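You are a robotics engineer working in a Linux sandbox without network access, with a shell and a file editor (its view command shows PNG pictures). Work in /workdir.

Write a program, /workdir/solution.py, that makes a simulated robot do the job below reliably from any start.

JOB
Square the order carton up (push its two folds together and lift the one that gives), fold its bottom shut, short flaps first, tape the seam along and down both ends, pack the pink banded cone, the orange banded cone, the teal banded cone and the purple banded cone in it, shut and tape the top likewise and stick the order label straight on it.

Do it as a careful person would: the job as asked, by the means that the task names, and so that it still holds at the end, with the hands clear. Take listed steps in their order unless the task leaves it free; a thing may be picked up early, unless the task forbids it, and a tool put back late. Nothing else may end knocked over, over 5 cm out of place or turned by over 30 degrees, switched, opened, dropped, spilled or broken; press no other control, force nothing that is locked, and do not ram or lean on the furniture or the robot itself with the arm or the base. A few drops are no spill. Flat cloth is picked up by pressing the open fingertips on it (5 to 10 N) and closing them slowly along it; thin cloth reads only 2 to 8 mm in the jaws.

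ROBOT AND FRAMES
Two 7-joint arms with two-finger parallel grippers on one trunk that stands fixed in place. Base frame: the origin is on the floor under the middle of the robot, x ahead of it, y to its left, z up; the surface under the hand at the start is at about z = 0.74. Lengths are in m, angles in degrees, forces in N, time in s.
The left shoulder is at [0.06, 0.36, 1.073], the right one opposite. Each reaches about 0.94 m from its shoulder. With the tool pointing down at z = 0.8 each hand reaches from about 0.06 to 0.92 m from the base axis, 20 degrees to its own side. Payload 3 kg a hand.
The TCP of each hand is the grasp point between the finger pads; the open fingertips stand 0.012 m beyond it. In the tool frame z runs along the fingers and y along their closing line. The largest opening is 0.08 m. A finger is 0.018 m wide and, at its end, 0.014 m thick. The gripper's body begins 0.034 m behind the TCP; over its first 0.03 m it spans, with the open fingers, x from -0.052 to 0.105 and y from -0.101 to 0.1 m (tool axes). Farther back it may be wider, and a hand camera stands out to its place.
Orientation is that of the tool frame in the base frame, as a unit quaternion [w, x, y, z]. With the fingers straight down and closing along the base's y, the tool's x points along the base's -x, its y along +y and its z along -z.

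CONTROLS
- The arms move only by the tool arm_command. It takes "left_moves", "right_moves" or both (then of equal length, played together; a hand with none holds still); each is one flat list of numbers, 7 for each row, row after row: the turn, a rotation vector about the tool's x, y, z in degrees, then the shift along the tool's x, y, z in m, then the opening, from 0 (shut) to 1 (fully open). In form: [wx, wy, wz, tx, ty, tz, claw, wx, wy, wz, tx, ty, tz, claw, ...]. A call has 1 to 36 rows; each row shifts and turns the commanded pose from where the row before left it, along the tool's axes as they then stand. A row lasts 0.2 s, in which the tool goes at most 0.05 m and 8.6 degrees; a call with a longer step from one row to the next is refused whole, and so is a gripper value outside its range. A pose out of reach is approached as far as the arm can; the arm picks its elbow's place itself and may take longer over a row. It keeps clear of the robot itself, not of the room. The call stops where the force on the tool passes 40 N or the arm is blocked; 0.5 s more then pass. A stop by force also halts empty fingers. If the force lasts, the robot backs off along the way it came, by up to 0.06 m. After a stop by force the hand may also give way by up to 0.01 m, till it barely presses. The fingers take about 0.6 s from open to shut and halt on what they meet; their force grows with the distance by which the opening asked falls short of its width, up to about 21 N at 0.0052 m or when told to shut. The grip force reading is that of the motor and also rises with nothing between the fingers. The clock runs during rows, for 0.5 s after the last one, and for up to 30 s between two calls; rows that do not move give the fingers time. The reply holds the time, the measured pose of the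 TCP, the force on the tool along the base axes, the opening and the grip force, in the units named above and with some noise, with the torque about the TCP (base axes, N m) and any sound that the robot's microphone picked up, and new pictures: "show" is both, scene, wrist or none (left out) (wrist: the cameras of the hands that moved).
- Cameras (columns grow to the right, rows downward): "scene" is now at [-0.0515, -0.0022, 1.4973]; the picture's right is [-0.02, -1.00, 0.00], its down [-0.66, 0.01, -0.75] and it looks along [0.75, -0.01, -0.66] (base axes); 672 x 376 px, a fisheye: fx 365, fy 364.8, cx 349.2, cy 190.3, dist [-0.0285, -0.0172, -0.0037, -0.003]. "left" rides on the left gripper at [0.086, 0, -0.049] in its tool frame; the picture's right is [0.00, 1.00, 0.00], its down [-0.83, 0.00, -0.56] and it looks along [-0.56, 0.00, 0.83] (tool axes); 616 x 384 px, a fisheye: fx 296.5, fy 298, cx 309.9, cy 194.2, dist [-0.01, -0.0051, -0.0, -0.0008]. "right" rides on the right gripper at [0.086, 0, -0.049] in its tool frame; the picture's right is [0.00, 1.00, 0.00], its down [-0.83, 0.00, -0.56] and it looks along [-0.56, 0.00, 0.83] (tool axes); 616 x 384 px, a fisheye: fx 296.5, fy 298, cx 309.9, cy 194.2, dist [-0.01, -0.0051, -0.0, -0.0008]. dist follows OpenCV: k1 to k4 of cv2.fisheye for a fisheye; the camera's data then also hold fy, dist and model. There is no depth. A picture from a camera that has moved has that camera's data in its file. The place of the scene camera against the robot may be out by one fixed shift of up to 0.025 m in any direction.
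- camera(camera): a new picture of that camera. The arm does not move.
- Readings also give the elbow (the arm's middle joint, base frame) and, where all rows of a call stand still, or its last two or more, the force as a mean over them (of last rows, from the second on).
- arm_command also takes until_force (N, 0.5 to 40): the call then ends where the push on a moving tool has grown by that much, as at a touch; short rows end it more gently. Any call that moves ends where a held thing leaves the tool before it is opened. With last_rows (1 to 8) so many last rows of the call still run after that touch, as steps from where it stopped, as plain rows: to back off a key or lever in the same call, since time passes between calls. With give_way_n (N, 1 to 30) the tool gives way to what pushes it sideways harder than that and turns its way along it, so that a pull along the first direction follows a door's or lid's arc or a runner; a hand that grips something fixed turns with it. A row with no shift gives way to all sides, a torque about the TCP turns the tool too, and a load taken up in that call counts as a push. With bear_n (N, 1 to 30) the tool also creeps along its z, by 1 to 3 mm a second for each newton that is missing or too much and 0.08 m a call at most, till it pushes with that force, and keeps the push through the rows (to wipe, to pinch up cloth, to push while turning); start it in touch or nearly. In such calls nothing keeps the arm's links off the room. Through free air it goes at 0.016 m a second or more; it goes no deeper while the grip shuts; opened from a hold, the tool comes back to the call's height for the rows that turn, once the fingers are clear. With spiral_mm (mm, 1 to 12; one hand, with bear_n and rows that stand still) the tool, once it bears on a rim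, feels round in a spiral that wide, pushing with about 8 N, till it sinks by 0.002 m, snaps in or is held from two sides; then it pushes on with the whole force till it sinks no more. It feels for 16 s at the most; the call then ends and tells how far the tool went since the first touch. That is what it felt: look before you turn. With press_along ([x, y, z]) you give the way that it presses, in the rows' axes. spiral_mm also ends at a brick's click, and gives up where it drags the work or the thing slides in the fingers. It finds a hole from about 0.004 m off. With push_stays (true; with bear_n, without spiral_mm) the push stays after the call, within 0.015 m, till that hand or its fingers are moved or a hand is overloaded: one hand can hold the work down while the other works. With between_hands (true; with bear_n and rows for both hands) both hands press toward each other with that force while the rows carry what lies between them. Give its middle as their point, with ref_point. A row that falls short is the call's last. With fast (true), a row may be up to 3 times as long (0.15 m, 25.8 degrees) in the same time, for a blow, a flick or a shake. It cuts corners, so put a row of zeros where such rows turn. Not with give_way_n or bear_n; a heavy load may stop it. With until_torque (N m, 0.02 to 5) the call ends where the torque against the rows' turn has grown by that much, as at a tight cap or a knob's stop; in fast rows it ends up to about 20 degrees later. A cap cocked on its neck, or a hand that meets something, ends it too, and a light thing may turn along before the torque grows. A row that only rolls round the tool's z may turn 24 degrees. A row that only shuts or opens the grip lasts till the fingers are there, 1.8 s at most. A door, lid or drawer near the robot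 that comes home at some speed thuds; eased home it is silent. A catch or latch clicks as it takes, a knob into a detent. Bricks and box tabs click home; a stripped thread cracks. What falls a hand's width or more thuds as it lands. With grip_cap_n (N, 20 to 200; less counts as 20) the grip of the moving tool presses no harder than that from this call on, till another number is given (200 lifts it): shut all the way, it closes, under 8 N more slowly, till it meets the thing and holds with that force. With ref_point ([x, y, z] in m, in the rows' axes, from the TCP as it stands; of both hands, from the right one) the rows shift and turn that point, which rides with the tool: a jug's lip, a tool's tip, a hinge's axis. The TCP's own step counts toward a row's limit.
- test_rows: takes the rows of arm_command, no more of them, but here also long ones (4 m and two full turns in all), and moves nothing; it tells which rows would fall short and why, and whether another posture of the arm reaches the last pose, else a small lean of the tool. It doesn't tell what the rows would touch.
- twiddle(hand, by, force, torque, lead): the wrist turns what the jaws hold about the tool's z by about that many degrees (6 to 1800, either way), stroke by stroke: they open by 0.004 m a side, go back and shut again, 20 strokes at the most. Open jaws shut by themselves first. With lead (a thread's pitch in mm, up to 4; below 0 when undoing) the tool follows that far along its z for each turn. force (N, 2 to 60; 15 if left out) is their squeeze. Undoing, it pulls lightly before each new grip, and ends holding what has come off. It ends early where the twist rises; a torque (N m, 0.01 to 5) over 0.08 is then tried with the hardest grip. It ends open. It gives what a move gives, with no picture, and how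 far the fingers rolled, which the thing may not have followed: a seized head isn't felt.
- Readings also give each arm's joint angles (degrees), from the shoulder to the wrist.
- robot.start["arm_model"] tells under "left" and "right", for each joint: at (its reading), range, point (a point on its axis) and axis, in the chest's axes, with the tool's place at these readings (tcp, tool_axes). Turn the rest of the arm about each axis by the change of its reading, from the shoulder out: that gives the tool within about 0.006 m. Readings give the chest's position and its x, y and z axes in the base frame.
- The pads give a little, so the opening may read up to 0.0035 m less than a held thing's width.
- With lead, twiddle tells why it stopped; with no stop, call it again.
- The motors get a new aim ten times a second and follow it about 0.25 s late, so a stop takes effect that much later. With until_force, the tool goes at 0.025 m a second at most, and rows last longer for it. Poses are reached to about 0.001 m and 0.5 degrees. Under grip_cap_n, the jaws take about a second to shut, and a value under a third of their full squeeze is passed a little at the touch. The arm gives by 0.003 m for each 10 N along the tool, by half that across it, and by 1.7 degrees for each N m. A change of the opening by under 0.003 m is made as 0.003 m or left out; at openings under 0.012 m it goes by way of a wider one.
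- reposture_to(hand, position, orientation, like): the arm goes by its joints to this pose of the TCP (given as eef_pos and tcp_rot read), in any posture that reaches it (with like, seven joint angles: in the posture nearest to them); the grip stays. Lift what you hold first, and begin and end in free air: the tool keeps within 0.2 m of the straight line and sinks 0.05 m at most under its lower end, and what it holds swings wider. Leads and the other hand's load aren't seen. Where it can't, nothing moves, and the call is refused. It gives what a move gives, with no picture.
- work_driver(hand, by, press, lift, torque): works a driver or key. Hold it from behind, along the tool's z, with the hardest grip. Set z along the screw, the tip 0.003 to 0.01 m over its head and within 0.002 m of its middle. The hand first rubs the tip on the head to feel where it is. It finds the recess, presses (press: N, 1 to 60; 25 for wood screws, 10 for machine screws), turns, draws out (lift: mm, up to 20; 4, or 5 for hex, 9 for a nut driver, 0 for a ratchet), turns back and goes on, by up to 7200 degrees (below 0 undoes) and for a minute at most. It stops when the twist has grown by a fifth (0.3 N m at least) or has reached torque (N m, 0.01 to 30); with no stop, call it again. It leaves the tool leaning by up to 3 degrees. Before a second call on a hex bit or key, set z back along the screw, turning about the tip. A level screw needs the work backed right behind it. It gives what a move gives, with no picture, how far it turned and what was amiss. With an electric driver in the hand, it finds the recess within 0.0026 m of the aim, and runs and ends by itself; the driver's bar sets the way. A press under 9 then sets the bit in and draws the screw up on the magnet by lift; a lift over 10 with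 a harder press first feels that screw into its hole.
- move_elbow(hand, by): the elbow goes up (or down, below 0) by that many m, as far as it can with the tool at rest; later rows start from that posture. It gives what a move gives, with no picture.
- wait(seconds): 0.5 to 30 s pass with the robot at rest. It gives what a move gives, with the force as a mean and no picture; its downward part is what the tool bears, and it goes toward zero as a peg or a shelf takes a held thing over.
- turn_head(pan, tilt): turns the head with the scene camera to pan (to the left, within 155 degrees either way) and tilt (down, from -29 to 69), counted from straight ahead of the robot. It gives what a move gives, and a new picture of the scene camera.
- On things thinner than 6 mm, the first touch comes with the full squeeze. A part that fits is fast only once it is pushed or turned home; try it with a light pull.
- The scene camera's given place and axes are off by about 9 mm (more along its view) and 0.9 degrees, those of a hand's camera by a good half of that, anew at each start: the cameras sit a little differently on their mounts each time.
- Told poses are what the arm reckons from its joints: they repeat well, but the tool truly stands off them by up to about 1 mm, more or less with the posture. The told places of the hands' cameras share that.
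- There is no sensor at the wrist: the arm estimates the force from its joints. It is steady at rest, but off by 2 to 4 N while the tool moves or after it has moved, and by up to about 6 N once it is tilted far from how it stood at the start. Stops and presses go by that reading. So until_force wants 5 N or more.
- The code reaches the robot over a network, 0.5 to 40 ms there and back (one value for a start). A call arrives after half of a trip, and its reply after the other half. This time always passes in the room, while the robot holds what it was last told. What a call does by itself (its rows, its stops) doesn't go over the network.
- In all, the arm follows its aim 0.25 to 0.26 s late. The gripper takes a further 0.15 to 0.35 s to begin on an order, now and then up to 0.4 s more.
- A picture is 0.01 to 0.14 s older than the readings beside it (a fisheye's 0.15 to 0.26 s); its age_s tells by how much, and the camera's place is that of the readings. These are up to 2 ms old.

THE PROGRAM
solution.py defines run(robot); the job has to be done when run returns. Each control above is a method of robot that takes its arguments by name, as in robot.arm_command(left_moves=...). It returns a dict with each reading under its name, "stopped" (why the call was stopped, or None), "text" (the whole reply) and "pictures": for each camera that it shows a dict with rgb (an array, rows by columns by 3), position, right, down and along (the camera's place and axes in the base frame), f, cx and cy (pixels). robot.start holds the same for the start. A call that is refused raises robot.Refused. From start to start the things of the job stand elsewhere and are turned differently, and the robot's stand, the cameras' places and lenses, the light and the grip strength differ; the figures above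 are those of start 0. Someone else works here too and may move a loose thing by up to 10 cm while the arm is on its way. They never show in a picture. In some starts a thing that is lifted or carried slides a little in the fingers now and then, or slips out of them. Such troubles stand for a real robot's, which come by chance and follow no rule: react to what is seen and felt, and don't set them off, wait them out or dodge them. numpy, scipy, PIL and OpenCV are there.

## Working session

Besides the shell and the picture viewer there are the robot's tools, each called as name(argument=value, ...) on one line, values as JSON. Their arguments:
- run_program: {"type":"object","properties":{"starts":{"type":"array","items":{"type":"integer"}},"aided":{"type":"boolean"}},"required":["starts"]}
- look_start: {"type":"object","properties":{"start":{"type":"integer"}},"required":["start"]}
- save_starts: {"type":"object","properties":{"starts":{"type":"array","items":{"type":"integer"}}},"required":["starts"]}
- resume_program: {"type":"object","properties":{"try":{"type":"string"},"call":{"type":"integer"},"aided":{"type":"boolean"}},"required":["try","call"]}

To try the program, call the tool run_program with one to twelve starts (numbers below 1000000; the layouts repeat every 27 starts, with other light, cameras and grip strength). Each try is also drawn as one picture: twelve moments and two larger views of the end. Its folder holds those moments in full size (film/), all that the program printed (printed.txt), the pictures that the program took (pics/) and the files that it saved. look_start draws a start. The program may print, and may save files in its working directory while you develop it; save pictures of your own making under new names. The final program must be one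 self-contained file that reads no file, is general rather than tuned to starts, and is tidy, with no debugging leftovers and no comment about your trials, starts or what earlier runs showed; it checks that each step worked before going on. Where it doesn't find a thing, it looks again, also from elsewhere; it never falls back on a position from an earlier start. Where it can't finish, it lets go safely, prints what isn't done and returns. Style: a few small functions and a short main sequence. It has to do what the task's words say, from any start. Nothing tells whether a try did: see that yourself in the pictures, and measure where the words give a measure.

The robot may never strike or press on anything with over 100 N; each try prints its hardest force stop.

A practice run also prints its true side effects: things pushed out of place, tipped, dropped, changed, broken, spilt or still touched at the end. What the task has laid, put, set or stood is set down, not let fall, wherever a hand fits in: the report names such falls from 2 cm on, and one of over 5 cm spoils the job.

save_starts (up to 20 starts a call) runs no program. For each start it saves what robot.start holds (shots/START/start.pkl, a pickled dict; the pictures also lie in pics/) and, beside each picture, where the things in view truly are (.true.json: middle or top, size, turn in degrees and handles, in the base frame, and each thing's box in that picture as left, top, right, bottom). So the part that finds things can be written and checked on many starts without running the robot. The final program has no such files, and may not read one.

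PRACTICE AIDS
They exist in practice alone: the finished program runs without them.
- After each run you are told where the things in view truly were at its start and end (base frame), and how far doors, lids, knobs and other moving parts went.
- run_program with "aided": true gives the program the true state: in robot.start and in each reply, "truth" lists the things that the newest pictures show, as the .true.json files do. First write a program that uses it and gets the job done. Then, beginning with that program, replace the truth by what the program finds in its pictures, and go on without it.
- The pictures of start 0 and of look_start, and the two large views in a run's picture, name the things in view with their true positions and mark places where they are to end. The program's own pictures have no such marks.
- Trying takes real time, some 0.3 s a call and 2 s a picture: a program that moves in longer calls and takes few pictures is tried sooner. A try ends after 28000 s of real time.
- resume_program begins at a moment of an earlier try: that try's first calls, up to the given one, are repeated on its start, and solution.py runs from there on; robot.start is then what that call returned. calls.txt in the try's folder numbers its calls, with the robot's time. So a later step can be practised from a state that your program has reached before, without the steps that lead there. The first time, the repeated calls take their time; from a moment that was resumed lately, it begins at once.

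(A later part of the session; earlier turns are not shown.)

```bash
cd /workdir && cat src/a_core.py
```

```text
"""Squares up the order carton, tapes its bottom, packs four cones, tapes its top and labels it."""
import re
from collections import namedtuple
from contextlib import suppress
from functools import reduce
from itertools import combinations, product

import cv2
import numpy as np
from scipy import ndimage, optimize
from scipy.spatial.transform import Rotation

X, Y, Z = np.eye(3)
SIDE = {"left": 1, "right": -1}
TABLE = 0.74
CRUISE = 1.13                    # a hand at this height clears everything on the table
TIP = 0.012                      # the fingertips stand this far beyond the TCP
LENS = np.array([0.086, 0, -0.049])
LENS_AXES = np.array([[0, -0.8268, -0.5625], [1, 0, 0], [0, -0.5625, 0.8268]])


class Failed(Exception):
    """A step could not be done."""


# ---------------------------------------------------------------- geometry

def vec(*values):
    return np.array(values, float)


def unit(v):
    return np.asarray(v, float) / np.linalg.norm(v)


def sin(degrees):
    return np.sin(np.radians(degrees))


def cos(degrees):
    return np.cos(np.radians(degrees))


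def rot(axis, degrees):
    return Rotation.from_rotvec(unit(axis) * np.radians(degrees)).as_matrix()


def frame(z, x):
    """The tool's axes with the fingers along z and the camera's side toward x."""
    z = unit(z)
    x = unit(x - z * np.dot(x, z))
    return np.column_stack([x, np.cross(z, x), z])


def tip_pose(point, axes):
    return point - TIP * axes[:, 2], axes


def raised(pose, by):
    return pose[0] + Z * by, pose[1]


def pair(*poses):
    """A path of the left hand about a thing's middle, with the right hand opposite."""
    half = rot(Z, 180)
    return {"left": list(poses), "right": [(half @ point, half @ axes) for point, axes in poses]}


def above(paths, by):
    """The first pose of each path, raised."""
    return {hand: [raised(path[0], by)] for hand, path in paths.items()}


def joined(*parts):
    return {hand: [pose for part in parts for pose in part.get(hand, [])] for hand in SIDE
            if any(hand in part for part in parts)}


def view_pose(eye, target, down):
    """The tool's pose that has its camera at eye, looking at target."""
    along = unit(target - eye)
    down = unit(down - along * np.dot(down, along))
    axes = np.column_stack([np.cross(down, along), down, along]) @ LENS_AXES.T
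    return eye - axes @ LENS, frame(axes[:, 2], axes[:, 0])


class Spot(namedtuple("Spot", "x y yaw z", defaults=(0.0, TABLE))):
    """A level frame: s is its forward axis and t the one to its left."""

    @property
    def s(self):
        return vec(cos(self.yaw), sin(self.yaw), 0)

    @property
    def t(self):
        return vec(-sin(self.yaw), cos(self.yaw), 0)

    def at(self, s=0.0, t=0.0, z=0.0):
        return vec(self.x, self.y, self.z + z) + self.s * s + self.t * t

    def place(self, points):
        return self.at() + np.asarray(points) @ np.array([self.s, self.t, Z])

    def local(self, points):
        return (np.asarray(points) - self.at()) @ np.array([self.s, self.t, Z]).T

    def pose(self, pose):
        return self.place(pose[0]), rot(Z, self.yaw) @ pose[1]

    def paths(self, paths):
        return {hand: [self.pose(pose) for pose in path] for hand, path in paths.items()}

    def shifted(self, s=0.0, t=0.0, turn=0.0, z=0.0):
        return Spot(*self.at(s, t)[:2], self.yaw + turn, self.z + z)

    def toward(self, other, part):
        return Spot(*(vec(*self) * (1 - part) + vec(*other) * part))

    def near(self, other, distance, degrees):
        return np.hypot(self.x - other.x, self.y - other.y) < distance and abs(self.yaw - other.yaw) < degrees


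def between(start, end, count):
    return [start.toward(end, part) for part in np.linspace(0, 1, count + 1)[1:]]


# ---------------------------------------------------------------- the robot

class Arm:
    """The kinematics of one arm, to choose a posture that lasts through a whole path."""

    def __init__(self, start, hand):
        model, chest = start["arm_model"][hand], np.array(start["chest position"])
        self.home, self.limits = np.array(model["at"]), np.array(model["range"]) + [4, -4]
        self.points, self.axes = np.array(model["point"]) + chest, np.array([unit(a) for a in model["axis"]])
        self.tool = np.array(model["tcp"]) + chest, np.array(model["tool_axes"]).T

    def forward(self, joints):
        turn, shift, points, axes = np.eye(3), np.zeros(3), [], []
        steps = Rotation.from_rotvec(self.axes * np.radians(joints - self.home)[:, None]).as_matrix()
        for axis, point, step in zip(self.axes, self.points, steps):
            points.append(turn @ point + shift)
            axes.append(turn @ axis)
            turn, shift = turn @ step, shift + turn @ (point - step @ point)
        return turn @ self.tool[0] + shift, turn @ self.tool[1], np.array(points), np.array(axes)

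    def inverse(self, pose, joints):
        for _ in range(30):
            tcp, tool, points, axes = self.forward(joints)
            error = np.r_[pose[0] - tcp, 0.3 * Rotation.from_matrix(pose[1] @ tool.T).as_rotvec()]
            jacobian = np.vstack([np.cross(axes, tcp - points).T, 0.3 * axes.T])
            inverse = jacobian.T @ np.linalg.inv(jacobian @ jacobian.T + 1e-4 * np.eye(6))
            elbow_up = vec(0, 0, -0.3 * np.radians(joints[2]), 0, 0, 0, 0)
            step = np.degrees(inverse @ error + (np.eye(7) - inverse @ jacobian) @ elbow_up)
            joints = np.clip(joints + step * min(1, 25 / (np.abs(step).max() + 1e-9)), *self.limits.T)
            if np.abs(step).max() < 0.2:
                break
        return joints, np.linalg.norm(error)

    def posture(self, path):
        """The joint angles at the path's first pose from which the rest is the easiest."""
        choices = []
        for seed in ((10, 15, 0, 115, roll, 60, spin) for roll in (-90, 0, 90) for spin in (-150, -45, 60)):
            joints = first = self.inverse(path[0], vec(*seed))[0]
            cost = 0
            for pose in path:
                joints, error = self.inverse(pose, joints)
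                margin = min((joints - self.limits[:, 0]).min(), (self.limits[:, 1] - joints).min())
                cost += 100 * error + (abs(joints[2]) + abs(joints[4])) / 300 + max(0, 16 - margin) / 30
            choices.append((cost, list(first)))
        return min(choices)[1]


class Bot:
    """The robot, moved by poses (position, axes) in the base frame."""

    def __init__(self, robot):
        self.robot, self.reply, self.heard = robot, robot.start, ""
        self.arms = {hand: Arm(robot.start, hand) for hand in SIDE}
        self.aim = {hand: self.pose(hand) for hand in SIDE}
        self.claw = {hand: min(1.0, self.opening(hand) / 0.08) for hand in SIDE}
        self.mount = {hand: np.zeros(6) for hand in SIDE}
        self.white = {hand: np.zeros(3) for hand in SIDE}
        self.pinning = None      # the hand that has to stay where it is, holding flaps down

    def pose(self, hand):
        w, *xyz = self.reply[hand + "_tcp_rot"]
        return vec(*self.reply[hand + "_eef_pos"]), Rotation.from_quat([*xyz, w]).as_matrix()

    def force(self, hand):
        return vec(*self.reply[hand + "_force"])

    def opening(self, hand):
        return self.reply[hand + "_opening"]

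    def lag(self, hand):
        """How far the hand stands off its commanded place."""
        return self.pose(hand)[0] - self.aim[hand][0]

    def call(self, control, **arguments):
        self.reply = getattr(self.robot, control)(**arguments)
        self.heard += "".join(line for line in self.reply["text"].splitlines() if line.startswith("heard"))
        return not self.reply["stopped"]

    def rows(self, paths, step, turn):
        """Straight paths cut into rows of equal number: for each hand a list of (row, pose after it)."""
        now, rows = dict(self.aim), {hand: [] for hand in paths}
        for goals in zip(*paths.values()):
            legs = {hand: (goal[0] - now[hand][0], Rotation.from_matrix(now[hand][1].T @ goal[1]).as_rotvec())
                    for hand, goal in zip(paths, goals)}
            count = int(max(max(np.linalg.norm(shift) / step, np.degrees(np.linalg.norm(spin)) / turn)
                            for shift, spin in legs.values()) * 0.999) + 1
            for hand, (shift, spin) in legs.items():
                for _ in range(count):
                    position, axes = now[hand]
                    now[hand] = position + shift / count, axes @ Rotation.from_rotvec(spin / count).as_matrix()
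                    rows[hand].append(([*np.degrees(spin / count), *(axes.T @ shift / count), self.claw[hand]], now[hand]))
        return rows

    def move(self, paths, step=0.045, turn=8, claw=None, again=True, **options):
        """Plays a pose or a list of poses for each hand named; False if that was stopped."""
        paths = {hand: path if isinstance(path, list) else [path] for hand, path in paths.items()}
        if claw is not None:
            self.claw.update(dict.fromkeys(paths, claw))
        rows = self.rows(paths, step, turn)
        moves = {hand + "_moves": [float(v) for row, _ in rows[hand][:36] for v in row] for hand in rows}
        free = self.call("arm_command", **moves, **options)
        short = dict(re.findall(r"(left|right) hand out of reach.*?row (\d+)", self.reply["text"]))
        played = min(map(int, short.values()), default=36)    # a row that falls short ends the call for both hands
        self.aim.update({hand: rows[hand][:played][-1][1] if free and hand not in short else self.pose(hand) for hand in rows})
        rest = {hand: [pose for _, pose in rows[hand][36:]] for hand in rows}
        if free and any(rest.values()):
            return self.move(rest, step, turn, **options)
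        if free and short and again:
            return self.move({hand: path[-1] for hand, path in paths.items()}, step, turn, again=False, **options)
        return free

    def shift(self, shifts, **options):
        return self.move({hand: (self.aim[hand][0] + by, self.aim[hand][1]) for hand, by in shifts.items()}, **options)

    def grip(self, hand, claw):
        self.shift({hand: 0 * Z}, claw=claw)
        return self.opening(hand)

    def clear(self, busy=SIDE):
        """Takes the hands up and out to their own sides, above everything on the table; an idle one goes farther out."""
        self.move({hand: [raised(pose, max(0, CRUISE - pose[0][2])), (self.perch(hand, 0.27 if hand in busy else 0.45), pose[1])]
                   for hand, pose in self.aim.items() if hand != self.pinning})

    @staticmethod
    def perch(hand, aside):
        return vec(0.5, aside * SIDE[hand], 1.18)

    def fly(self, paths, claw=None):
        """Goes by way of the perch to the first pose of each path, in a posture that suits the whole path."""
        paths = {hand: path if isinstance(path, list) else [path] for hand, path in paths.items()}
        self.clear(paths)
        for hand, path in paths.items():
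            pose = self.perch(hand, 0.27 if len(paths) > 1 else np.clip(path[0][0][1] * SIDE[hand], 0.1, 0.4)), path[0][1]
            x, y, z, w = Rotation.from_matrix(pose[1]).as_quat().tolist()
            try:
                free = self.call("reposture_to", hand=hand, position=pose[0].tolist(), orientation=[w, x, y, z],
                                 like=[float(v) for v in self.arms[hand].posture([pose] + path)])
                self.aim[hand] = pose if free else self.pose(hand)
            except self.robot.Refused:
                self.move({hand: pose})
        return self.move({hand: path[0] for hand, path in paths.items()}, claw=claw)

    def press(self, ways, force, stiffness, reach):
        """Moves the hands along their ways till they push with that force; False if nothing resists within reach."""
        def push():
            return np.mean([-self.force(hand) @ way for hand, way in ways.items()])

        free, gone = push(), 0
        while push() - free < force - 1.5:
            step = (force - push() + free) / stiffness
            gone += step
            if gone > reach or not self.shift({hand: way * step for hand, way in ways.items()}, step=0.004):
                return False
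        return True

    def picture(self, hand):
        self.call("wait", seconds=0.5)
        data = self.robot.camera(camera=hand)["pictures"][hand]
        return Picture(data, self.mount[hand], self.white[hand])
```

```bash
cd /workdir && cat src/b_see.py src/c_room.py
```

```text
# ---------------------------------------------------------------- pictures

HUES = {"pink": (14, 11, 0.3), "orange": (-34, 11, 0.5), "teal": (182, 35, 0.15), "purple": (48, 24, 0.14),
        "red": (-7, 11, 0.4), "tape": (-60, 12, 0.55), "card": (-62, 9, 0.3), "wood": (-46, 9, 0.15)}
WOOD = vec(4.88, 4.67, 4.44)     # log of the table's colour in neutral light
FINGER_ROW = 292                 # the fingers hide what is below this row of a hand's picture


def blur(image, width):
    return cv2.GaussianBlur(np.asarray(image, np.float32), (0, 0), width)


def level_grid(z, step, xs=(0.25, 1.0), ys=(-0.75, 0.7)):
    x, y = np.meshgrid(np.arange(*xs, step), np.arange(*ys, step), indexing="ij")
    return np.stack([x, y, np.full_like(x, z)], -1)


class Picture:
    """A fisheye picture; mount is the camera's true turn and shift from its told place, white its colour cast."""

    def __init__(self, data, mount, white):
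        self.data, self.layers = data, {}
        self.colour = (np.log(np.asarray(data["rgb"], np.float32) + 4) - white).astype(np.float32)
        axes = np.array([data["right"], data["down"], data["along"]], float).T
        self.eye = np.array(data["position"]) + axes @ mount[3:]
        self.axes = axes @ Rotation.from_rotvec(mount[:3]).as_matrix()

    def pixels(self, points):
        seen = ((np.asarray(points) - self.eye) @ self.axes).astype(np.float32)
        radius = np.hypot(seen[..., :1], seen[..., 1:2]) + 1e-9
        angle = np.minimum(np.arctan2(radius, seen[..., 2:]), 1.5)
        stretch = np.polyval(np.float32([*self.data["dist"][::-1], 1]), angle * angle)
        focal, centre = np.float32([[self.data["f"], self.data["fy"]], [self.data["cx"], self.data["cy"]]])
        return centre + focal * seen[..., :2] * (angle * stretch / radius)

    @staticmethod
    def read(image, pixels):
        """The image's values at the pixels; nan where it shows nothing of the room."""
        flat = np.resize(pixels, (pixels.size // 2000 + 1, 1000, 2))
        values = cv2.remap(image[:FINGER_ROW], flat, None, cv2.INTER_LINEAR, borderValue=[np.nan] * 4)
        return values.reshape(flat.size // 2, -1)[:pixels.size // 2].reshape(pixels.shape[:-1] + image.shape[2:])

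    def sample(self, points, name=None):
        return self.read(self.colour if name is None else self.mask(name), self.pixels(points))

    def mask(self, name):
        if name not in self.layers:
            red, green, blue = cv2.split(blur(self.colour, 0.8))
            depth, hue = cv2.cartToPolar(red - green, blue - green, angleInDegrees=True)
            if name in HUES:
                middle, width, least = HUES[name]
                mask = (np.abs((hue - middle + 180) % 360 - 180) < width) & (depth > least)
            else:
                mask = (depth < 0.2) & (green > WOOD[1] + 0.25 if name == "white" else green < WOOD[1] + 0.25)
            self.layers[name] = blur(mask, 0.8)
        return self.layers[name]

    def contrast(self, lines, width):
        """How strong an edge lies along each line (points on the last axis but one), from 0 to 1."""
        if width not in self.layers:
            image = np.dstack([self.colour, 0.4 * self.mask("card")])
            self.layers[width] = [slope * width for slope in np.gradient(blur(image, width), axis=(1, 0))]
        pixels = self.pixels(lines)
        along, middles = np.diff(pixels, axis=-2), (pixels[..., 1:, :] + pixels[..., :-1, :]) / 2
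        along /= np.linalg.norm(along, axis=-1, keepdims=True) + 1e-6
        rightward, downward = (self.read(slope, middles) for slope in self.layers[width])
        strength = np.linalg.norm((rightward * along[..., 1:] - downward * along[..., :1]).mean(-2), axis=-1)
        return strength / (strength + 0.1)


def grain(picture, grid, width):
    """The table's grain on the grid, how it changes with the camera's mount, and where it is seen."""
    rays, grey = grid - picture.eye, np.nan_to_num(picture.sample(grid).mean(-1))
    wood = (-rays[..., 2] > 0.6 * np.linalg.norm(rays, axis=-1)) & (np.abs(grey - WOOD.mean()) < 0.55)
    wood &= blur(np.nan_to_num(picture.sample(grid, "wood")), 1) > 0.5
    wood = ndimage.binary_erosion(wood, iterations=3)
    fine = [blur(grey * wood, w) / (blur(wood, w) + 1e-6) for w in (width, 3 * width)]
    slope = np.stack(np.gradient(fine[0] - fine[1], grid[1, 0, 0] - grid[0, 0, 0]), -1)
    pull = np.dstack([slope, -(slope * rays[..., :2]).sum(-1) / rays[..., 2]])
    change = -np.dstack([np.cross(rays, pull) @ picture.axes, pull @ picture.axes])
    return fine[0] - fine[1], change, wood & (blur(wood, 1.5 * width) > 0.9)


def calibrate(bot, shots):
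    """Finds the hand cameras' colour casts and true mounts from the table in the shots (hand, camera's data)."""
    hands, prior = list(SIDE), np.tile([1 / 0.008] * 3 + [1 / 0.005] * 3, 2) ** 2
    for hand in hands:
        table = level_grid(TABLE, 0.01, (0.45, 0.8), (-0.7, 0.5))
        colours = [Picture(data, np.zeros(6), 0).sample(table) for owner, data in shots if owner == hand]
        bot.white[hand] = np.nanmedian(colours, (0, 1, 2)) - WOOD
    for step, width in [(0.006, 1.5)] * 4 + [(0.004, 1.0)] * 5 + [(0.003, 0.8)] * 5:
        grid = level_grid(TABLE, step)
        maps = [(hands.index(hand), *grain(Picture(data, bot.mount[hand], bot.white[hand]), grid, width))
                for hand, data in shots]
        mounts = np.concatenate([bot.mount[hand] for hand in hands])
        normal, side = np.diag(prior), -prior * mounts
        for (a, fine_a, change_a, seen_a), (b, fine_b, change_b, seen_b) in combinations(maps, 2):
            both = seen_a & seen_b
            error, jacobian = (fine_a - fine_b)[both], np.zeros((both.sum(), 12))
            jacobian[:, 6 * a:6 * a + 6] += change_a[both]
            jacobian[:, 6 * b:6 * b + 6] -= change_b[both]
            weight = 0.02 / (0.012 ** 2 + error ** 2)
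            normal, side = normal + jacobian.T * weight @ jacobian, side - jacobian.T @ (weight * error)
        bot.mount.update(zip(hands, (mounts + 1.6 * np.linalg.solve(normal, side)).reshape(2, 6)))


# ---------------------------------------------------------------- shapes

FLAP, LEAFLET_SLOPE = 0.075, 0.51
UPRIGHT, INVERTED = 0.123, 0.197               # height of the upper flaps' hinges, either way up
Shape = namedtuple("Shape", "patches lines")   # points of each colour, and edges, in a thing's own frame
Fit = namedtuple("Fit", "spot angle cover sharpness")


def anneal(score, low, high, count):
    """The best (x, y, yaw, angle) between low and high by score(tries, size), where size shrinks from 1."""
    random = np.random.default_rng(1)
    tries = random.uniform(low, high, (count, 4))
    for size in 0.72 ** np.arange(13):
        best = tries[np.argsort(-score(tries, size))[:int(4 + 50 * size)]]
        steps = random.normal(size=(420, 4)) * [0.012, 0.012, 8, 12] * size
        tries = np.vstack([best, np.clip(np.resize(best, steps.shape) + steps, low, high)])
        tries[-80:, 3] = random.uniform(low[3], high[3], 80)
    return best[0]


def spread_out(points, tries):
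    """Points of a thing's own frame at each of the tries."""
    turns = Rotation.from_euler("z", -tries[:, 2:3], degrees=True).as_matrix()
    return (points @ turns + np.insert(tries[:, None, :2], 2, TABLE, -1)).astype(np.float32)


def match(pictures, shapes, tries, width):
    """Score, colour cover and edge sharpness of tries of a shape that is given at the angles 0, 90 and 180."""
    along, across = cos(tries[:, 3]), sin(tries[:, 3])
    weights = np.column_stack([1 + along - across, 2 * across, 1 - along - across]) / 2

    def placed(parts):
        points = (weights @ np.reshape(parts, (3, -1))).reshape(len(tries), -1, 3)
        return spread_out(points, tries).reshape((len(tries),) + np.shape(parts)[1:])

    def tally(values, even):
        seen = (~np.isnan(values)).sum((0, 2))
        return np.nansum(values - even, (0, 2)) / values.shape[2], np.nansum(values, (0, 2)) / np.maximum(seen, 1)

    patches = {name: placed([shape.patches[name] for shape in shapes]) for name in shapes[0].patches}
    score, cover = np.mean([tally(np.array([picture.sample(points, name) for picture in pictures]), 0.25)
                            for name, points in patches.items()], 0)
    if not width:
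        return score, cover, 0 * cover
    lines = placed([shape.lines for shape in shapes])
    edge, sharpness = tally(np.array([picture.contrast(lines, width) for picture in pictures]), 0.2)
    return score * min(1, width ** 2 / 4) + 2 * edge, cover, sharpness


def locate(pictures, shape, guess, spread, angles=(0, 0)):
    """Where shape(angle) best fits the pictures, within spread (x, y, yaw) of the guess."""
    shapes, guess = [shape(angle) for angle in (0, 90, 180)], vec(*guess[:3])

    def search(reach, coarse):
        def score(tries, size):
            size *= coarse
            by_colour = size == 1 and all(spread[:2])
            return match(pictures, shapes, tries, 0 if by_colour else 4 if size > 0.3 else 2 if size > 0.1 else 1)[0]

        low, high = vec(*guess - reach, angles[0]), vec(*guess + reach, angles[1])
        return anneal(score, low, high, int(np.clip(np.prod((high - low) / [0.02, 0.02, 20, 30] + 1), 1500, 9000)))

    found = np.array([search(spread, 1), search(np.minimum(spread, (0.015, 0.015, 5)), 0.2)])
    _, cover, sharpness, *best = max(np.column_stack([*match(pictures, shapes, found, 1), found]).tolist())
    return Fit(Spot(*best[:3]), best[3], cover, sharpness)


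def outline(*corners, piece=0.04):
    """A run of straight edges, cut into lines of four points."""
    lines = []
    for a, b in zip(corners, corners[1:]):
        knots = np.linspace(a, b, max(1, round(np.linalg.norm(np.subtract(a, b)) / piece)) + 1)
        lines += [np.linspace(p, q, 4) for p, q in zip(knots, knots[1:])]
    return lines


def ring(centre, radius, count=8):
    angles = np.arange(count)[:, None] * 360 / count
    return centre + radius * (X * cos(angles) + Y * sin(angles))


def circle(centre, radius):
    points = ring(centre, radius, 18)
    return [np.roll(points, -n, 0)[:4] for n in range(0, 18, 3)]


def lattice(xs, ys, z):
    return [vec(x, y, z) for x in xs for y in ys]


def rectangle(xs, ys, z):
    return outline(*[vec(xs[i], ys[j], z) for i, j in ((0, 0), (1, 0), (1, 1), (0, 1), (0, 0))])


def cone_shape(colour):
    yarn = np.vstack([ring(Z * 0.084, 0.013), ring(Z * 0.07, 0.014), ring(Z * 0.008, 0.018)])
    return lambda _: Shape({colour: yarn}, circle(Z * 0.085, 0.0165) + circle(Z * 0.095, 0.004))


def fallen_shape(colour):
    """A cone on its side, from its middle, with the tip toward s."""
    def arc(s, most=60):
        radius = 0.0192 - 0.097 * s
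        return [vec(s, radius * sin(angle), 0.018 - 0.087 * s + radius * cos(angle)) for angle in np.linspace(-most, most, 4)]

    sides = [line for end in (0, 3) for line in outline(arc(-0.038, 90)[end], arc(0.036, 90)[end], piece=0.025)]
    yarn = [point for s in (-0.034, -0.02, 0.017, 0.031) for point in arc(s)]
    return lambda _: Shape({colour: yarn, "white": arc(-0.001, 40)}, sides + [arc(-0.0115), arc(0.0085)])


def gun_shape(side):
    """The tape gun lying with its roll up (side 1), from the middle of its roller, or turned over about its handle (-1)."""
    hub, top = vec(-0.105, 0.033 + 0.0258 * side, 0.055), 0.042 if side > 0 else 0.031
    core, rims = ring(hub, 0.028), circle(hub, 0.038) + circle(hub, 0.0535)
    if side < 0:
        core, rims = core[5:], [line for line in rims if line[:, 1].mean() < hub[1]]
    return lambda _: Shape({"red": [*core, *lattice(np.linspace(-0.27, -0.18, 4), (0.027, 0.039), top - 0.002)]},
                           rims + rectangle((-0.292, -0.166), (0.022, 0.044), top))


def label_shape(_):
    """The label on its feeder."""
    white = lattice((-0.05, -0.038, 0, 0.025, 0.05), (-0.032, 0.032), 0.075)
    slate = lattice((-0.015, 0.02, 0.05), (-0.049, 0.049), 0.075) + lattice([0.07], (-0.04, 0, 0.04), 0.075)
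    return Shape({"white": white, "slate": slate}, rectangle((-0.057, 0.057), (-0.038, 0.038), 0.075))


def leaflet_shape(_):
    """The standing leaflet's face, from the middle of its foot."""
    def face(t, height):
        return vec(LEAFLET_SLOPE * height, t, height)
    white = [face(t, 0.006) for t in np.linspace(-0.2, 0.2, 9)] + [face(t, h) for t in (-0.2, 0.2) for h in (0.05, 0.1, 0.15)]
    table = lattice([-0.012], np.linspace(-0.2, 0.2, 9), 0) + lattice([0], (-0.225, 0.225), 0)
    return Shape({"white": white, "wood": table},
                 outline(face(-0.21, 0.2), face(-0.21, 0), face(0.21, 0), face(0.21, 0.2)))


def table_shape(_):
    """The table's front edge."""
    return Shape({"wood": lattice((0.01, 0.03, 0.06), np.linspace(-0.7, 0.45, 12), 0)},
                 outline(-0.7 * Y, 0.45 * Y, piece=0.06))


def lying_shape(angle):
    """The carton on its long wall, opened by that angle, from the middle of its flat outline."""
    left = vec(0, 0.182, 0.003)
    ridge = left + 0.152 * (Z * sin(angle) - Y * cos(angle)) + Z * 0.004
    right = ridge - Y * 0.212
    card = [a + (b - a) * k + X * s for a, b in ((left, ridge), (ridge, right)) for k in (0.08, 0.5, 0.92)
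            for s in (-0.125, -0.04, 0.04, 0.125)]
    rim = [corner + X * s for s, corners in ((0.135, (left, ridge, right)), (-0.135, (right, ridge, left))) for corner in corners]
    return Shape({"card": card}, outline(*rim, rim[0]))


def corners(angle, height, out=0.0):
    """The corners of the standing carton whose walls meet at that angle."""
    across = X * cos(angle) + Y * sin(angle)
    return [X * (0.107 + out) * s + across * (0.077 + out) * t + Z * height for s, t in ((1, 1), (-1, 1), (-1, -1), (1, -1))]


def walls(angle, height):
    """The standing carton's upright folds and its foot."""
    foot = corners(angle, 0, 0.001)
    card = [corner + Z * z for corner in corners(angle, 0, -0.015) for z in (0.02, height / 2, height - 0.02)]
    posts = [line for corner in foot for line in outline(corner, corner + Z * height, piece=0.06)]
    return Shape({"card": card}, outline(*foot, foot[0], piece=0.07) + posts)


def tube_shape(top):
    """The carton on end with its flaps straight up, its walls meeting at the angle."""
    def shape(angle):
        a, b, c, d = corners(angle, top + FLAP)
        card, lines = walls(angle, top)
        for start, end, lower in ((a, b, 0), (b, c, 0.004), (c, d, 0), (d, a, 0.004)):
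            lines = lines + outline(start * 0.98 + end * 0.02 - Z * lower, end * 0.98 + start * 0.02 - Z * lower, piece=0.1)
        return Shape(card, lines)
    return shape


def flaps_shape(top, out):
    """The squared carton with its short (out is X) or long (out is Y) upper flaps folded inward by the angle."""
    def shape(angle):
        (card, lines), rim = walls(90, top), corners(90, top + 0.001, 0.001)
        lines = lines + outline(*rim, rim[0], piece=0.07)
        for way in (out, -out):
            hinge = way * [0.107, 0.077, 0] + Z * (top - 0.004 * abs(way[0]))
            along, flap = np.cross(Z, way) * [0.104, 0.073, 0], FLAP * (Z * cos(angle) - way * sin(angle))
            lines = lines + outline(hinge + along + flap, hinge - along + flap, piece=0.025)
        return Shape(card, lines)
    return shape


def shut_shape(top):
    """The carton with its upper flaps shut."""
    card, lines = walls(90, top)
    rim = corners(90, top + 0.001, 0.001)
    return lambda _: Shape(card, lines + outline(*rim, rim[0]))


def stuck_shape(_):
    """The label on the carton's top."""
    white = lattice((-0.05, -0.038, 0, 0.025, 0.05), (-0.032, 0.032), UPRIGHT + 0.003)
    return Shape({"white": white}, rectangle((-0.057, 0.057), (-0.038, 0.038), UPRIGHT + 0.003))


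# ---------------------------------------------------------------- the room

CONES = ("pink", "orange", "teal", "purple")
SEARCH = {"edge": (table_shape, (0.42, 0, 0), (0.18, 0, 0)), "leaflet": (leaflet_shape, (0.85, 0.1, 0), (0.22, 0.3, 25)),
          "gun": (gun_shape(1), (0.72, 0.3, 0), (0.25, 0.3, 40)), "label": (label_shape, (0.68, -0.1, 0), (0.27, 0.4, 45)),
          "carton": (lambda _: lying_shape(2), (0.6, 0.1, 0), (0.25, 0.3, 45)),
          **{colour: (cone_shape(colour), (0.6, -0.1, 0), (0.35, 0.65, 0)) for colour in CONES}}
# Boxes (s, s, t, t, z, z) to keep out of; those that end under the table's top count only for the carton's footprint.
BLOCKS = {"edge": [(-1, -0.045, -2, 2, -1, -0.04)], "leaflet": [(0, 0.3, -0.21, 0.21, -1, 0.268)],
          "gun": [(-0.295, -0.15, 0.01, 0.06, -1, 0.046), (-0.16, -0.05, 0.004, 0.114, -1, 0.058),
                  (-0.06, 0.012, -0.012, 0.04, -1, 0.058)],
          "label": [(-0.034, 0.086, -0.059, 0.059, -1, 0.076), (-0.057, 0, -0.038, 0.038, 0.065, 0.076),
                    (-0.057, 0, -0.038, 0.038, -1, -0.04)],
          **{colour: [(-0.021, 0.021, -0.021, 0.021, -1, 0.095)] for colour in CONES}}
LANES = {"gun": (-0.215, -0.15, -0.075, 0.14, -1, -0.04), "label": (-0.2, -0.04, -0.11, 0.06, -1, -0.04)}    # to take them by
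HAND = np.vstack([lattice((-0.01, 0.01), (-0.056, 0.056), TIP), lattice((-0.024, 0.024), np.linspace(-0.1, 0.1, 7), -0.034),
                  lattice([-0.052], (-0.035, 0, 0.035), -0.045), lattice((0.055, 0.086), (-0.025, 0.025), -0.049),
                  lattice([0.105], (-0.025, 0.025), -0.067), ring(-0.13 * Z, 0.05, 6), ring(-0.22 * Z, 0.06, 6)])


def clear_fit(fit):
    return fit.cover > 0.5 and fit.sharpness > 0.33


def swept(paths, body=HAND):
    return np.vstack([point + body @ axes.T for path in paths.values() for point, axes in path])


class Room:
    """Where each thing was last seen, and the search for places with room to work."""

    def __init__(self, bot):
        self.bot, self.spots, self.pictures, self.angle, self.gun_place = bot, {}, [], 0, None

    def survey(self, shift):
        """Takes pictures of the whole table, from three sides with each hand; the first ones also calibrate the cameras."""
        bot, views, shots = self.bot, {}, []
        for hand, side in SIDE.items():
            eyes = [((0.43, 0.25, 1.27), (0.64, 0.22), X), ((0.55, 0.42, 1.2), (0.58, 0.15), -Y * side),
                    ((0.5, 0.12, 1.16), (0.62, 0.32), X * 0.6 + Y * side * 0.8)]
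            views[hand] = [view_pose((vec(*eye) + shift) * [1, side, 1], (vec(*target, TABLE) + shift) * [1, side, 1], down)
                           for eye, target, down in (eyes if side > 0 else [eyes[0], eyes[2], eyes[1]])]
        bot.fly(views, claw=1)
        for poses in zip(*views.values()):
            bot.move(dict(zip(views, poses)))
            shots += [(hand, bot.picture(hand).data) for hand in SIDE]
        if not self.spots:
            calibrate(bot, shots)
        self.pictures = [Picture(data, bot.mount[hand], bot.white[hand]) for hand, data in shots]

    def surveys(self, what):
        """Surveys, each from other places, to be left once what is looked for is found."""
        for shift in (vec(0, 0, 0), vec(0.08, 0.1, 0), vec(-0.04, 0.05, 0.03)):
            yield self.survey(shift)
        raise Failed(what + " could not be found")

    def find_all(self):
        for _ in self.surveys("some of the things"):
            fits = {name: locate(self.pictures, *search) for name, search in SEARCH.items() if name not in self.spots}
            self.spots.update({name: fit.spot for name, fit in fits.items() if clear_fit(fit)})
            if len(self.spots) == len(SEARCH):
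                self.gun_place = self.spots["gun"]
                return

    def blotches(self, colour, what):
        """For each survey that shows the colour, where on the table most of it is."""
        grid = level_grid(TABLE + 0.03, 0.01, ys=(-0.9, 0.6))
        for _ in self.surveys(what):
            seen = blur(sum(np.sqrt(blur(np.nan_to_num(picture.sample(grid, colour)), 1.5)) for picture in self.pictures), 1)
            if seen.max() > 1.2:
                yield Spot(*grid.reshape(-1, 3)[seen.argmax(), :2])

    def search_gun(self):
        """Looks all over the table for the gun that was lost, and tells on which side it lies."""
        for blotch in self.blotches("red", "the tape gun"):
            fits = {side: locate(self.pictures, gun_shape(side), blotch, (0.28, 0.28, 180)) for side in (1, -1)}
            side = max(fits, key=lambda side: fits[side].cover + fits[side].sharpness)
            if clear_fit(fits[side]):
                self.spots["gun"] = fits[side].spot
                return side

    def overhead(self, spot, height):
        """Two pictures of a spot from above with the right hand."""
        views = [view_pose(spot.at(z=height) + Y * aside, spot.at() - Y * 0.03, -Y) for aside in (-0.05, 0.05)]
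        self.bot.fly({"right": views})
        pictures = [self.bot.picture("right")]
        self.bot.move({"right": views[1]})
        return pictures + [self.bot.picture("right")]

    def look(self, name, shape, angles=(90, 90), hands=SIDE, reach=0.13):
        """Finds a thing anew about where it should be, from other sides too if it isn't plain to see."""
        guess, pictures = self.spots[name], []
        for back, aside in ((0.08, 0.22), (0.0, 0.3), (0.18, 0.16)):
            self.bot.fly({hand: view_pose(vec(guess.x - back, np.clip(guess.y + aside * SIDE[hand], -0.55, 0.55), 1.25),
                                          vec(guess.x + 0.06, guess.y, 0.85), X) for hand in hands})
            pictures += [self.bot.picture(hand) for hand in hands]
            fit = len(pictures) > 1 and locate(pictures, shape, guess, (reach, reach, 40), angles)
            if fit and clear_fit(fit):
                self.spots[name], self.pictures, self.angle = fit.spot, pictures, fit.angle
                return fit
        raise Failed("the " + name + " is not to be seen as it should be")

    def approach(self, name, shape, hand, hover):
        """Takes the hand to hover(spot) over a thing and follows it till it is seen to stay there."""
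        for _ in range(5):
            spot = self.spots[name]
            self.bot.move({hand: hover(spot)})
            fit = locate([self.bot.picture(hand)], shape, spot, (0.12, 0.12, 0 if name in CONES else 30))
            if not clear_fit(fit):
                self.look(name, shape, hands=[hand], reach=0.25)
                self.bot.fly({hand: hover(self.spots[name])})
                continue
            self.spots[name] = fit.spot
            if fit.spot.near(spot, 0.008, 4):
                return fit.spot
        raise Failed("the " + name + " doesn't stay in sight")

    def gaps(self, points, without=(), lane=None):
        """For each block that stands on the table, how near the points (last axis but one) come to it."""
        gaps = []
        for name, blocks in BLOCKS.items():
            if name in self.spots and name not in without:
                s, t, z = np.moveaxis(self.spots[name].local(points).astype(np.float32), -1, 0)
                if name == "leaflet":
                    s = s - LEAFLET_SLOPE * np.maximum(z, 0)
                gaps += [reduce(np.maximum, (s0 - s, s - s1, t0 - t, t - t1, z0 - z, z - z1)).min(-1)
                         for s0, s1, t0, t1, z0, z1 in (blocks + [LANES[name]] if name == lane else blocks)]
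        return np.array(gaps)

    def crowding(self, tries, body, without=(), lane=None):
        """How tight it is for the body's points at each try: about 1 where something touches."""
        return np.exp(np.minimum(-self.gaps(spread_out(body, tries), without, lane) / 0.009, 5)).sum(0)

    def strain(self, tries, paths):
        """How near the paths at each try come to the arms' reach, near or far, or to the other shoulder: about 1 at the limit."""
        cost = 0
        for hand, path in paths.items():
            tips, wrists = (spread_out(np.array([point - back * axes[:, 2] for point, axes in path]), tries) for back in (0, 0.207))
            shoulder = self.bot.arms[hand].points[1]
            arms, fingers = wrists - shoulder, (tips - wrists) / 0.207
            reach = np.hypot((arms * fingers).sum(-1), np.linalg.norm(np.cross(arms, fingers), axis=-1) - 0.088)
            across = np.linalg.norm(wrists[..., :2] - shoulder[:2] * [1, -1], axis=-1)
            beyond = np.max([0.222 - reach, reach - 0.725, 0.17 - wrists[..., 0], 0.215 - across], (0, 2))
            cost += np.exp(np.minimum(beyond / 0.015, 5))
        return cost

    def tightness(self, pose, colour):
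        """How hard it is for the right hand to be at a pose on the cone of that colour."""
        gap = self.gaps(pose[0] + HAND @ pose[1].T, [colour, "edge"]).min()
        over = {"right": [(pose[0] * [1, 1, 0] + Z * 0.19, pose[1])]}
        return round(np.exp(-min(gap, 0.02) / 0.009) + self.strain(np.zeros((1, 4)), over)[0], 1)

    def plan(self, need, wish):
        """The spot near the wished one that best meets a need, and the cost of any spot."""
        body = np.unique(np.round(np.vstack([need.body, swept(need.paths)]) / 0.004), axis=0) * 0.004

        def cost(tries):
            total = self.crowding(tries, body, CONES, need.takes) + self.strain(tries, need.paths)
            total += 0.3 * ((tries[:, 2] - np.mean(need.yaws)) / np.ptp(need.yaws) * 2) ** 4
            return total + np.linalg.norm((tries[:, :3] - wish[:3]) / [0.5, 0.5, 150], axis=1)

        best = anneal(lambda tries, _: -cost(tries), vec(0.38, -0.2, need.yaws[0], 0), vec(0.7, 0.21, need.yaws[1], 0), 4000)
        return Spot(*best[:3]), lambda spot: cost(vec(*spot[:3], 0)[None])[0]

    def route(self, body, start, goal):
        """Spots on the way from start to goal, bent so that the body slides clear of everything."""
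        line, parts = np.array(between(start, goal, 10))[:, None], np.linspace(0.1, 1, 10)[:, None, None]

        def ways(bends):
            return line + 4 * parts * (1 - parts) * bends

        def score(bends, _):
            tight = self.crowding(ways(bends).reshape(-1, 4), body).reshape(10, -1).mean(0)
            return -tight - np.linalg.norm(bends / [0.5, 0.5, 150, 1], axis=1)

        return [Spot(*way[0]) for way in ways(anneal(score, -vec(0.1, 0.1, 20, 0), vec(0.1, 0.1, 20, 0), 500))]
```

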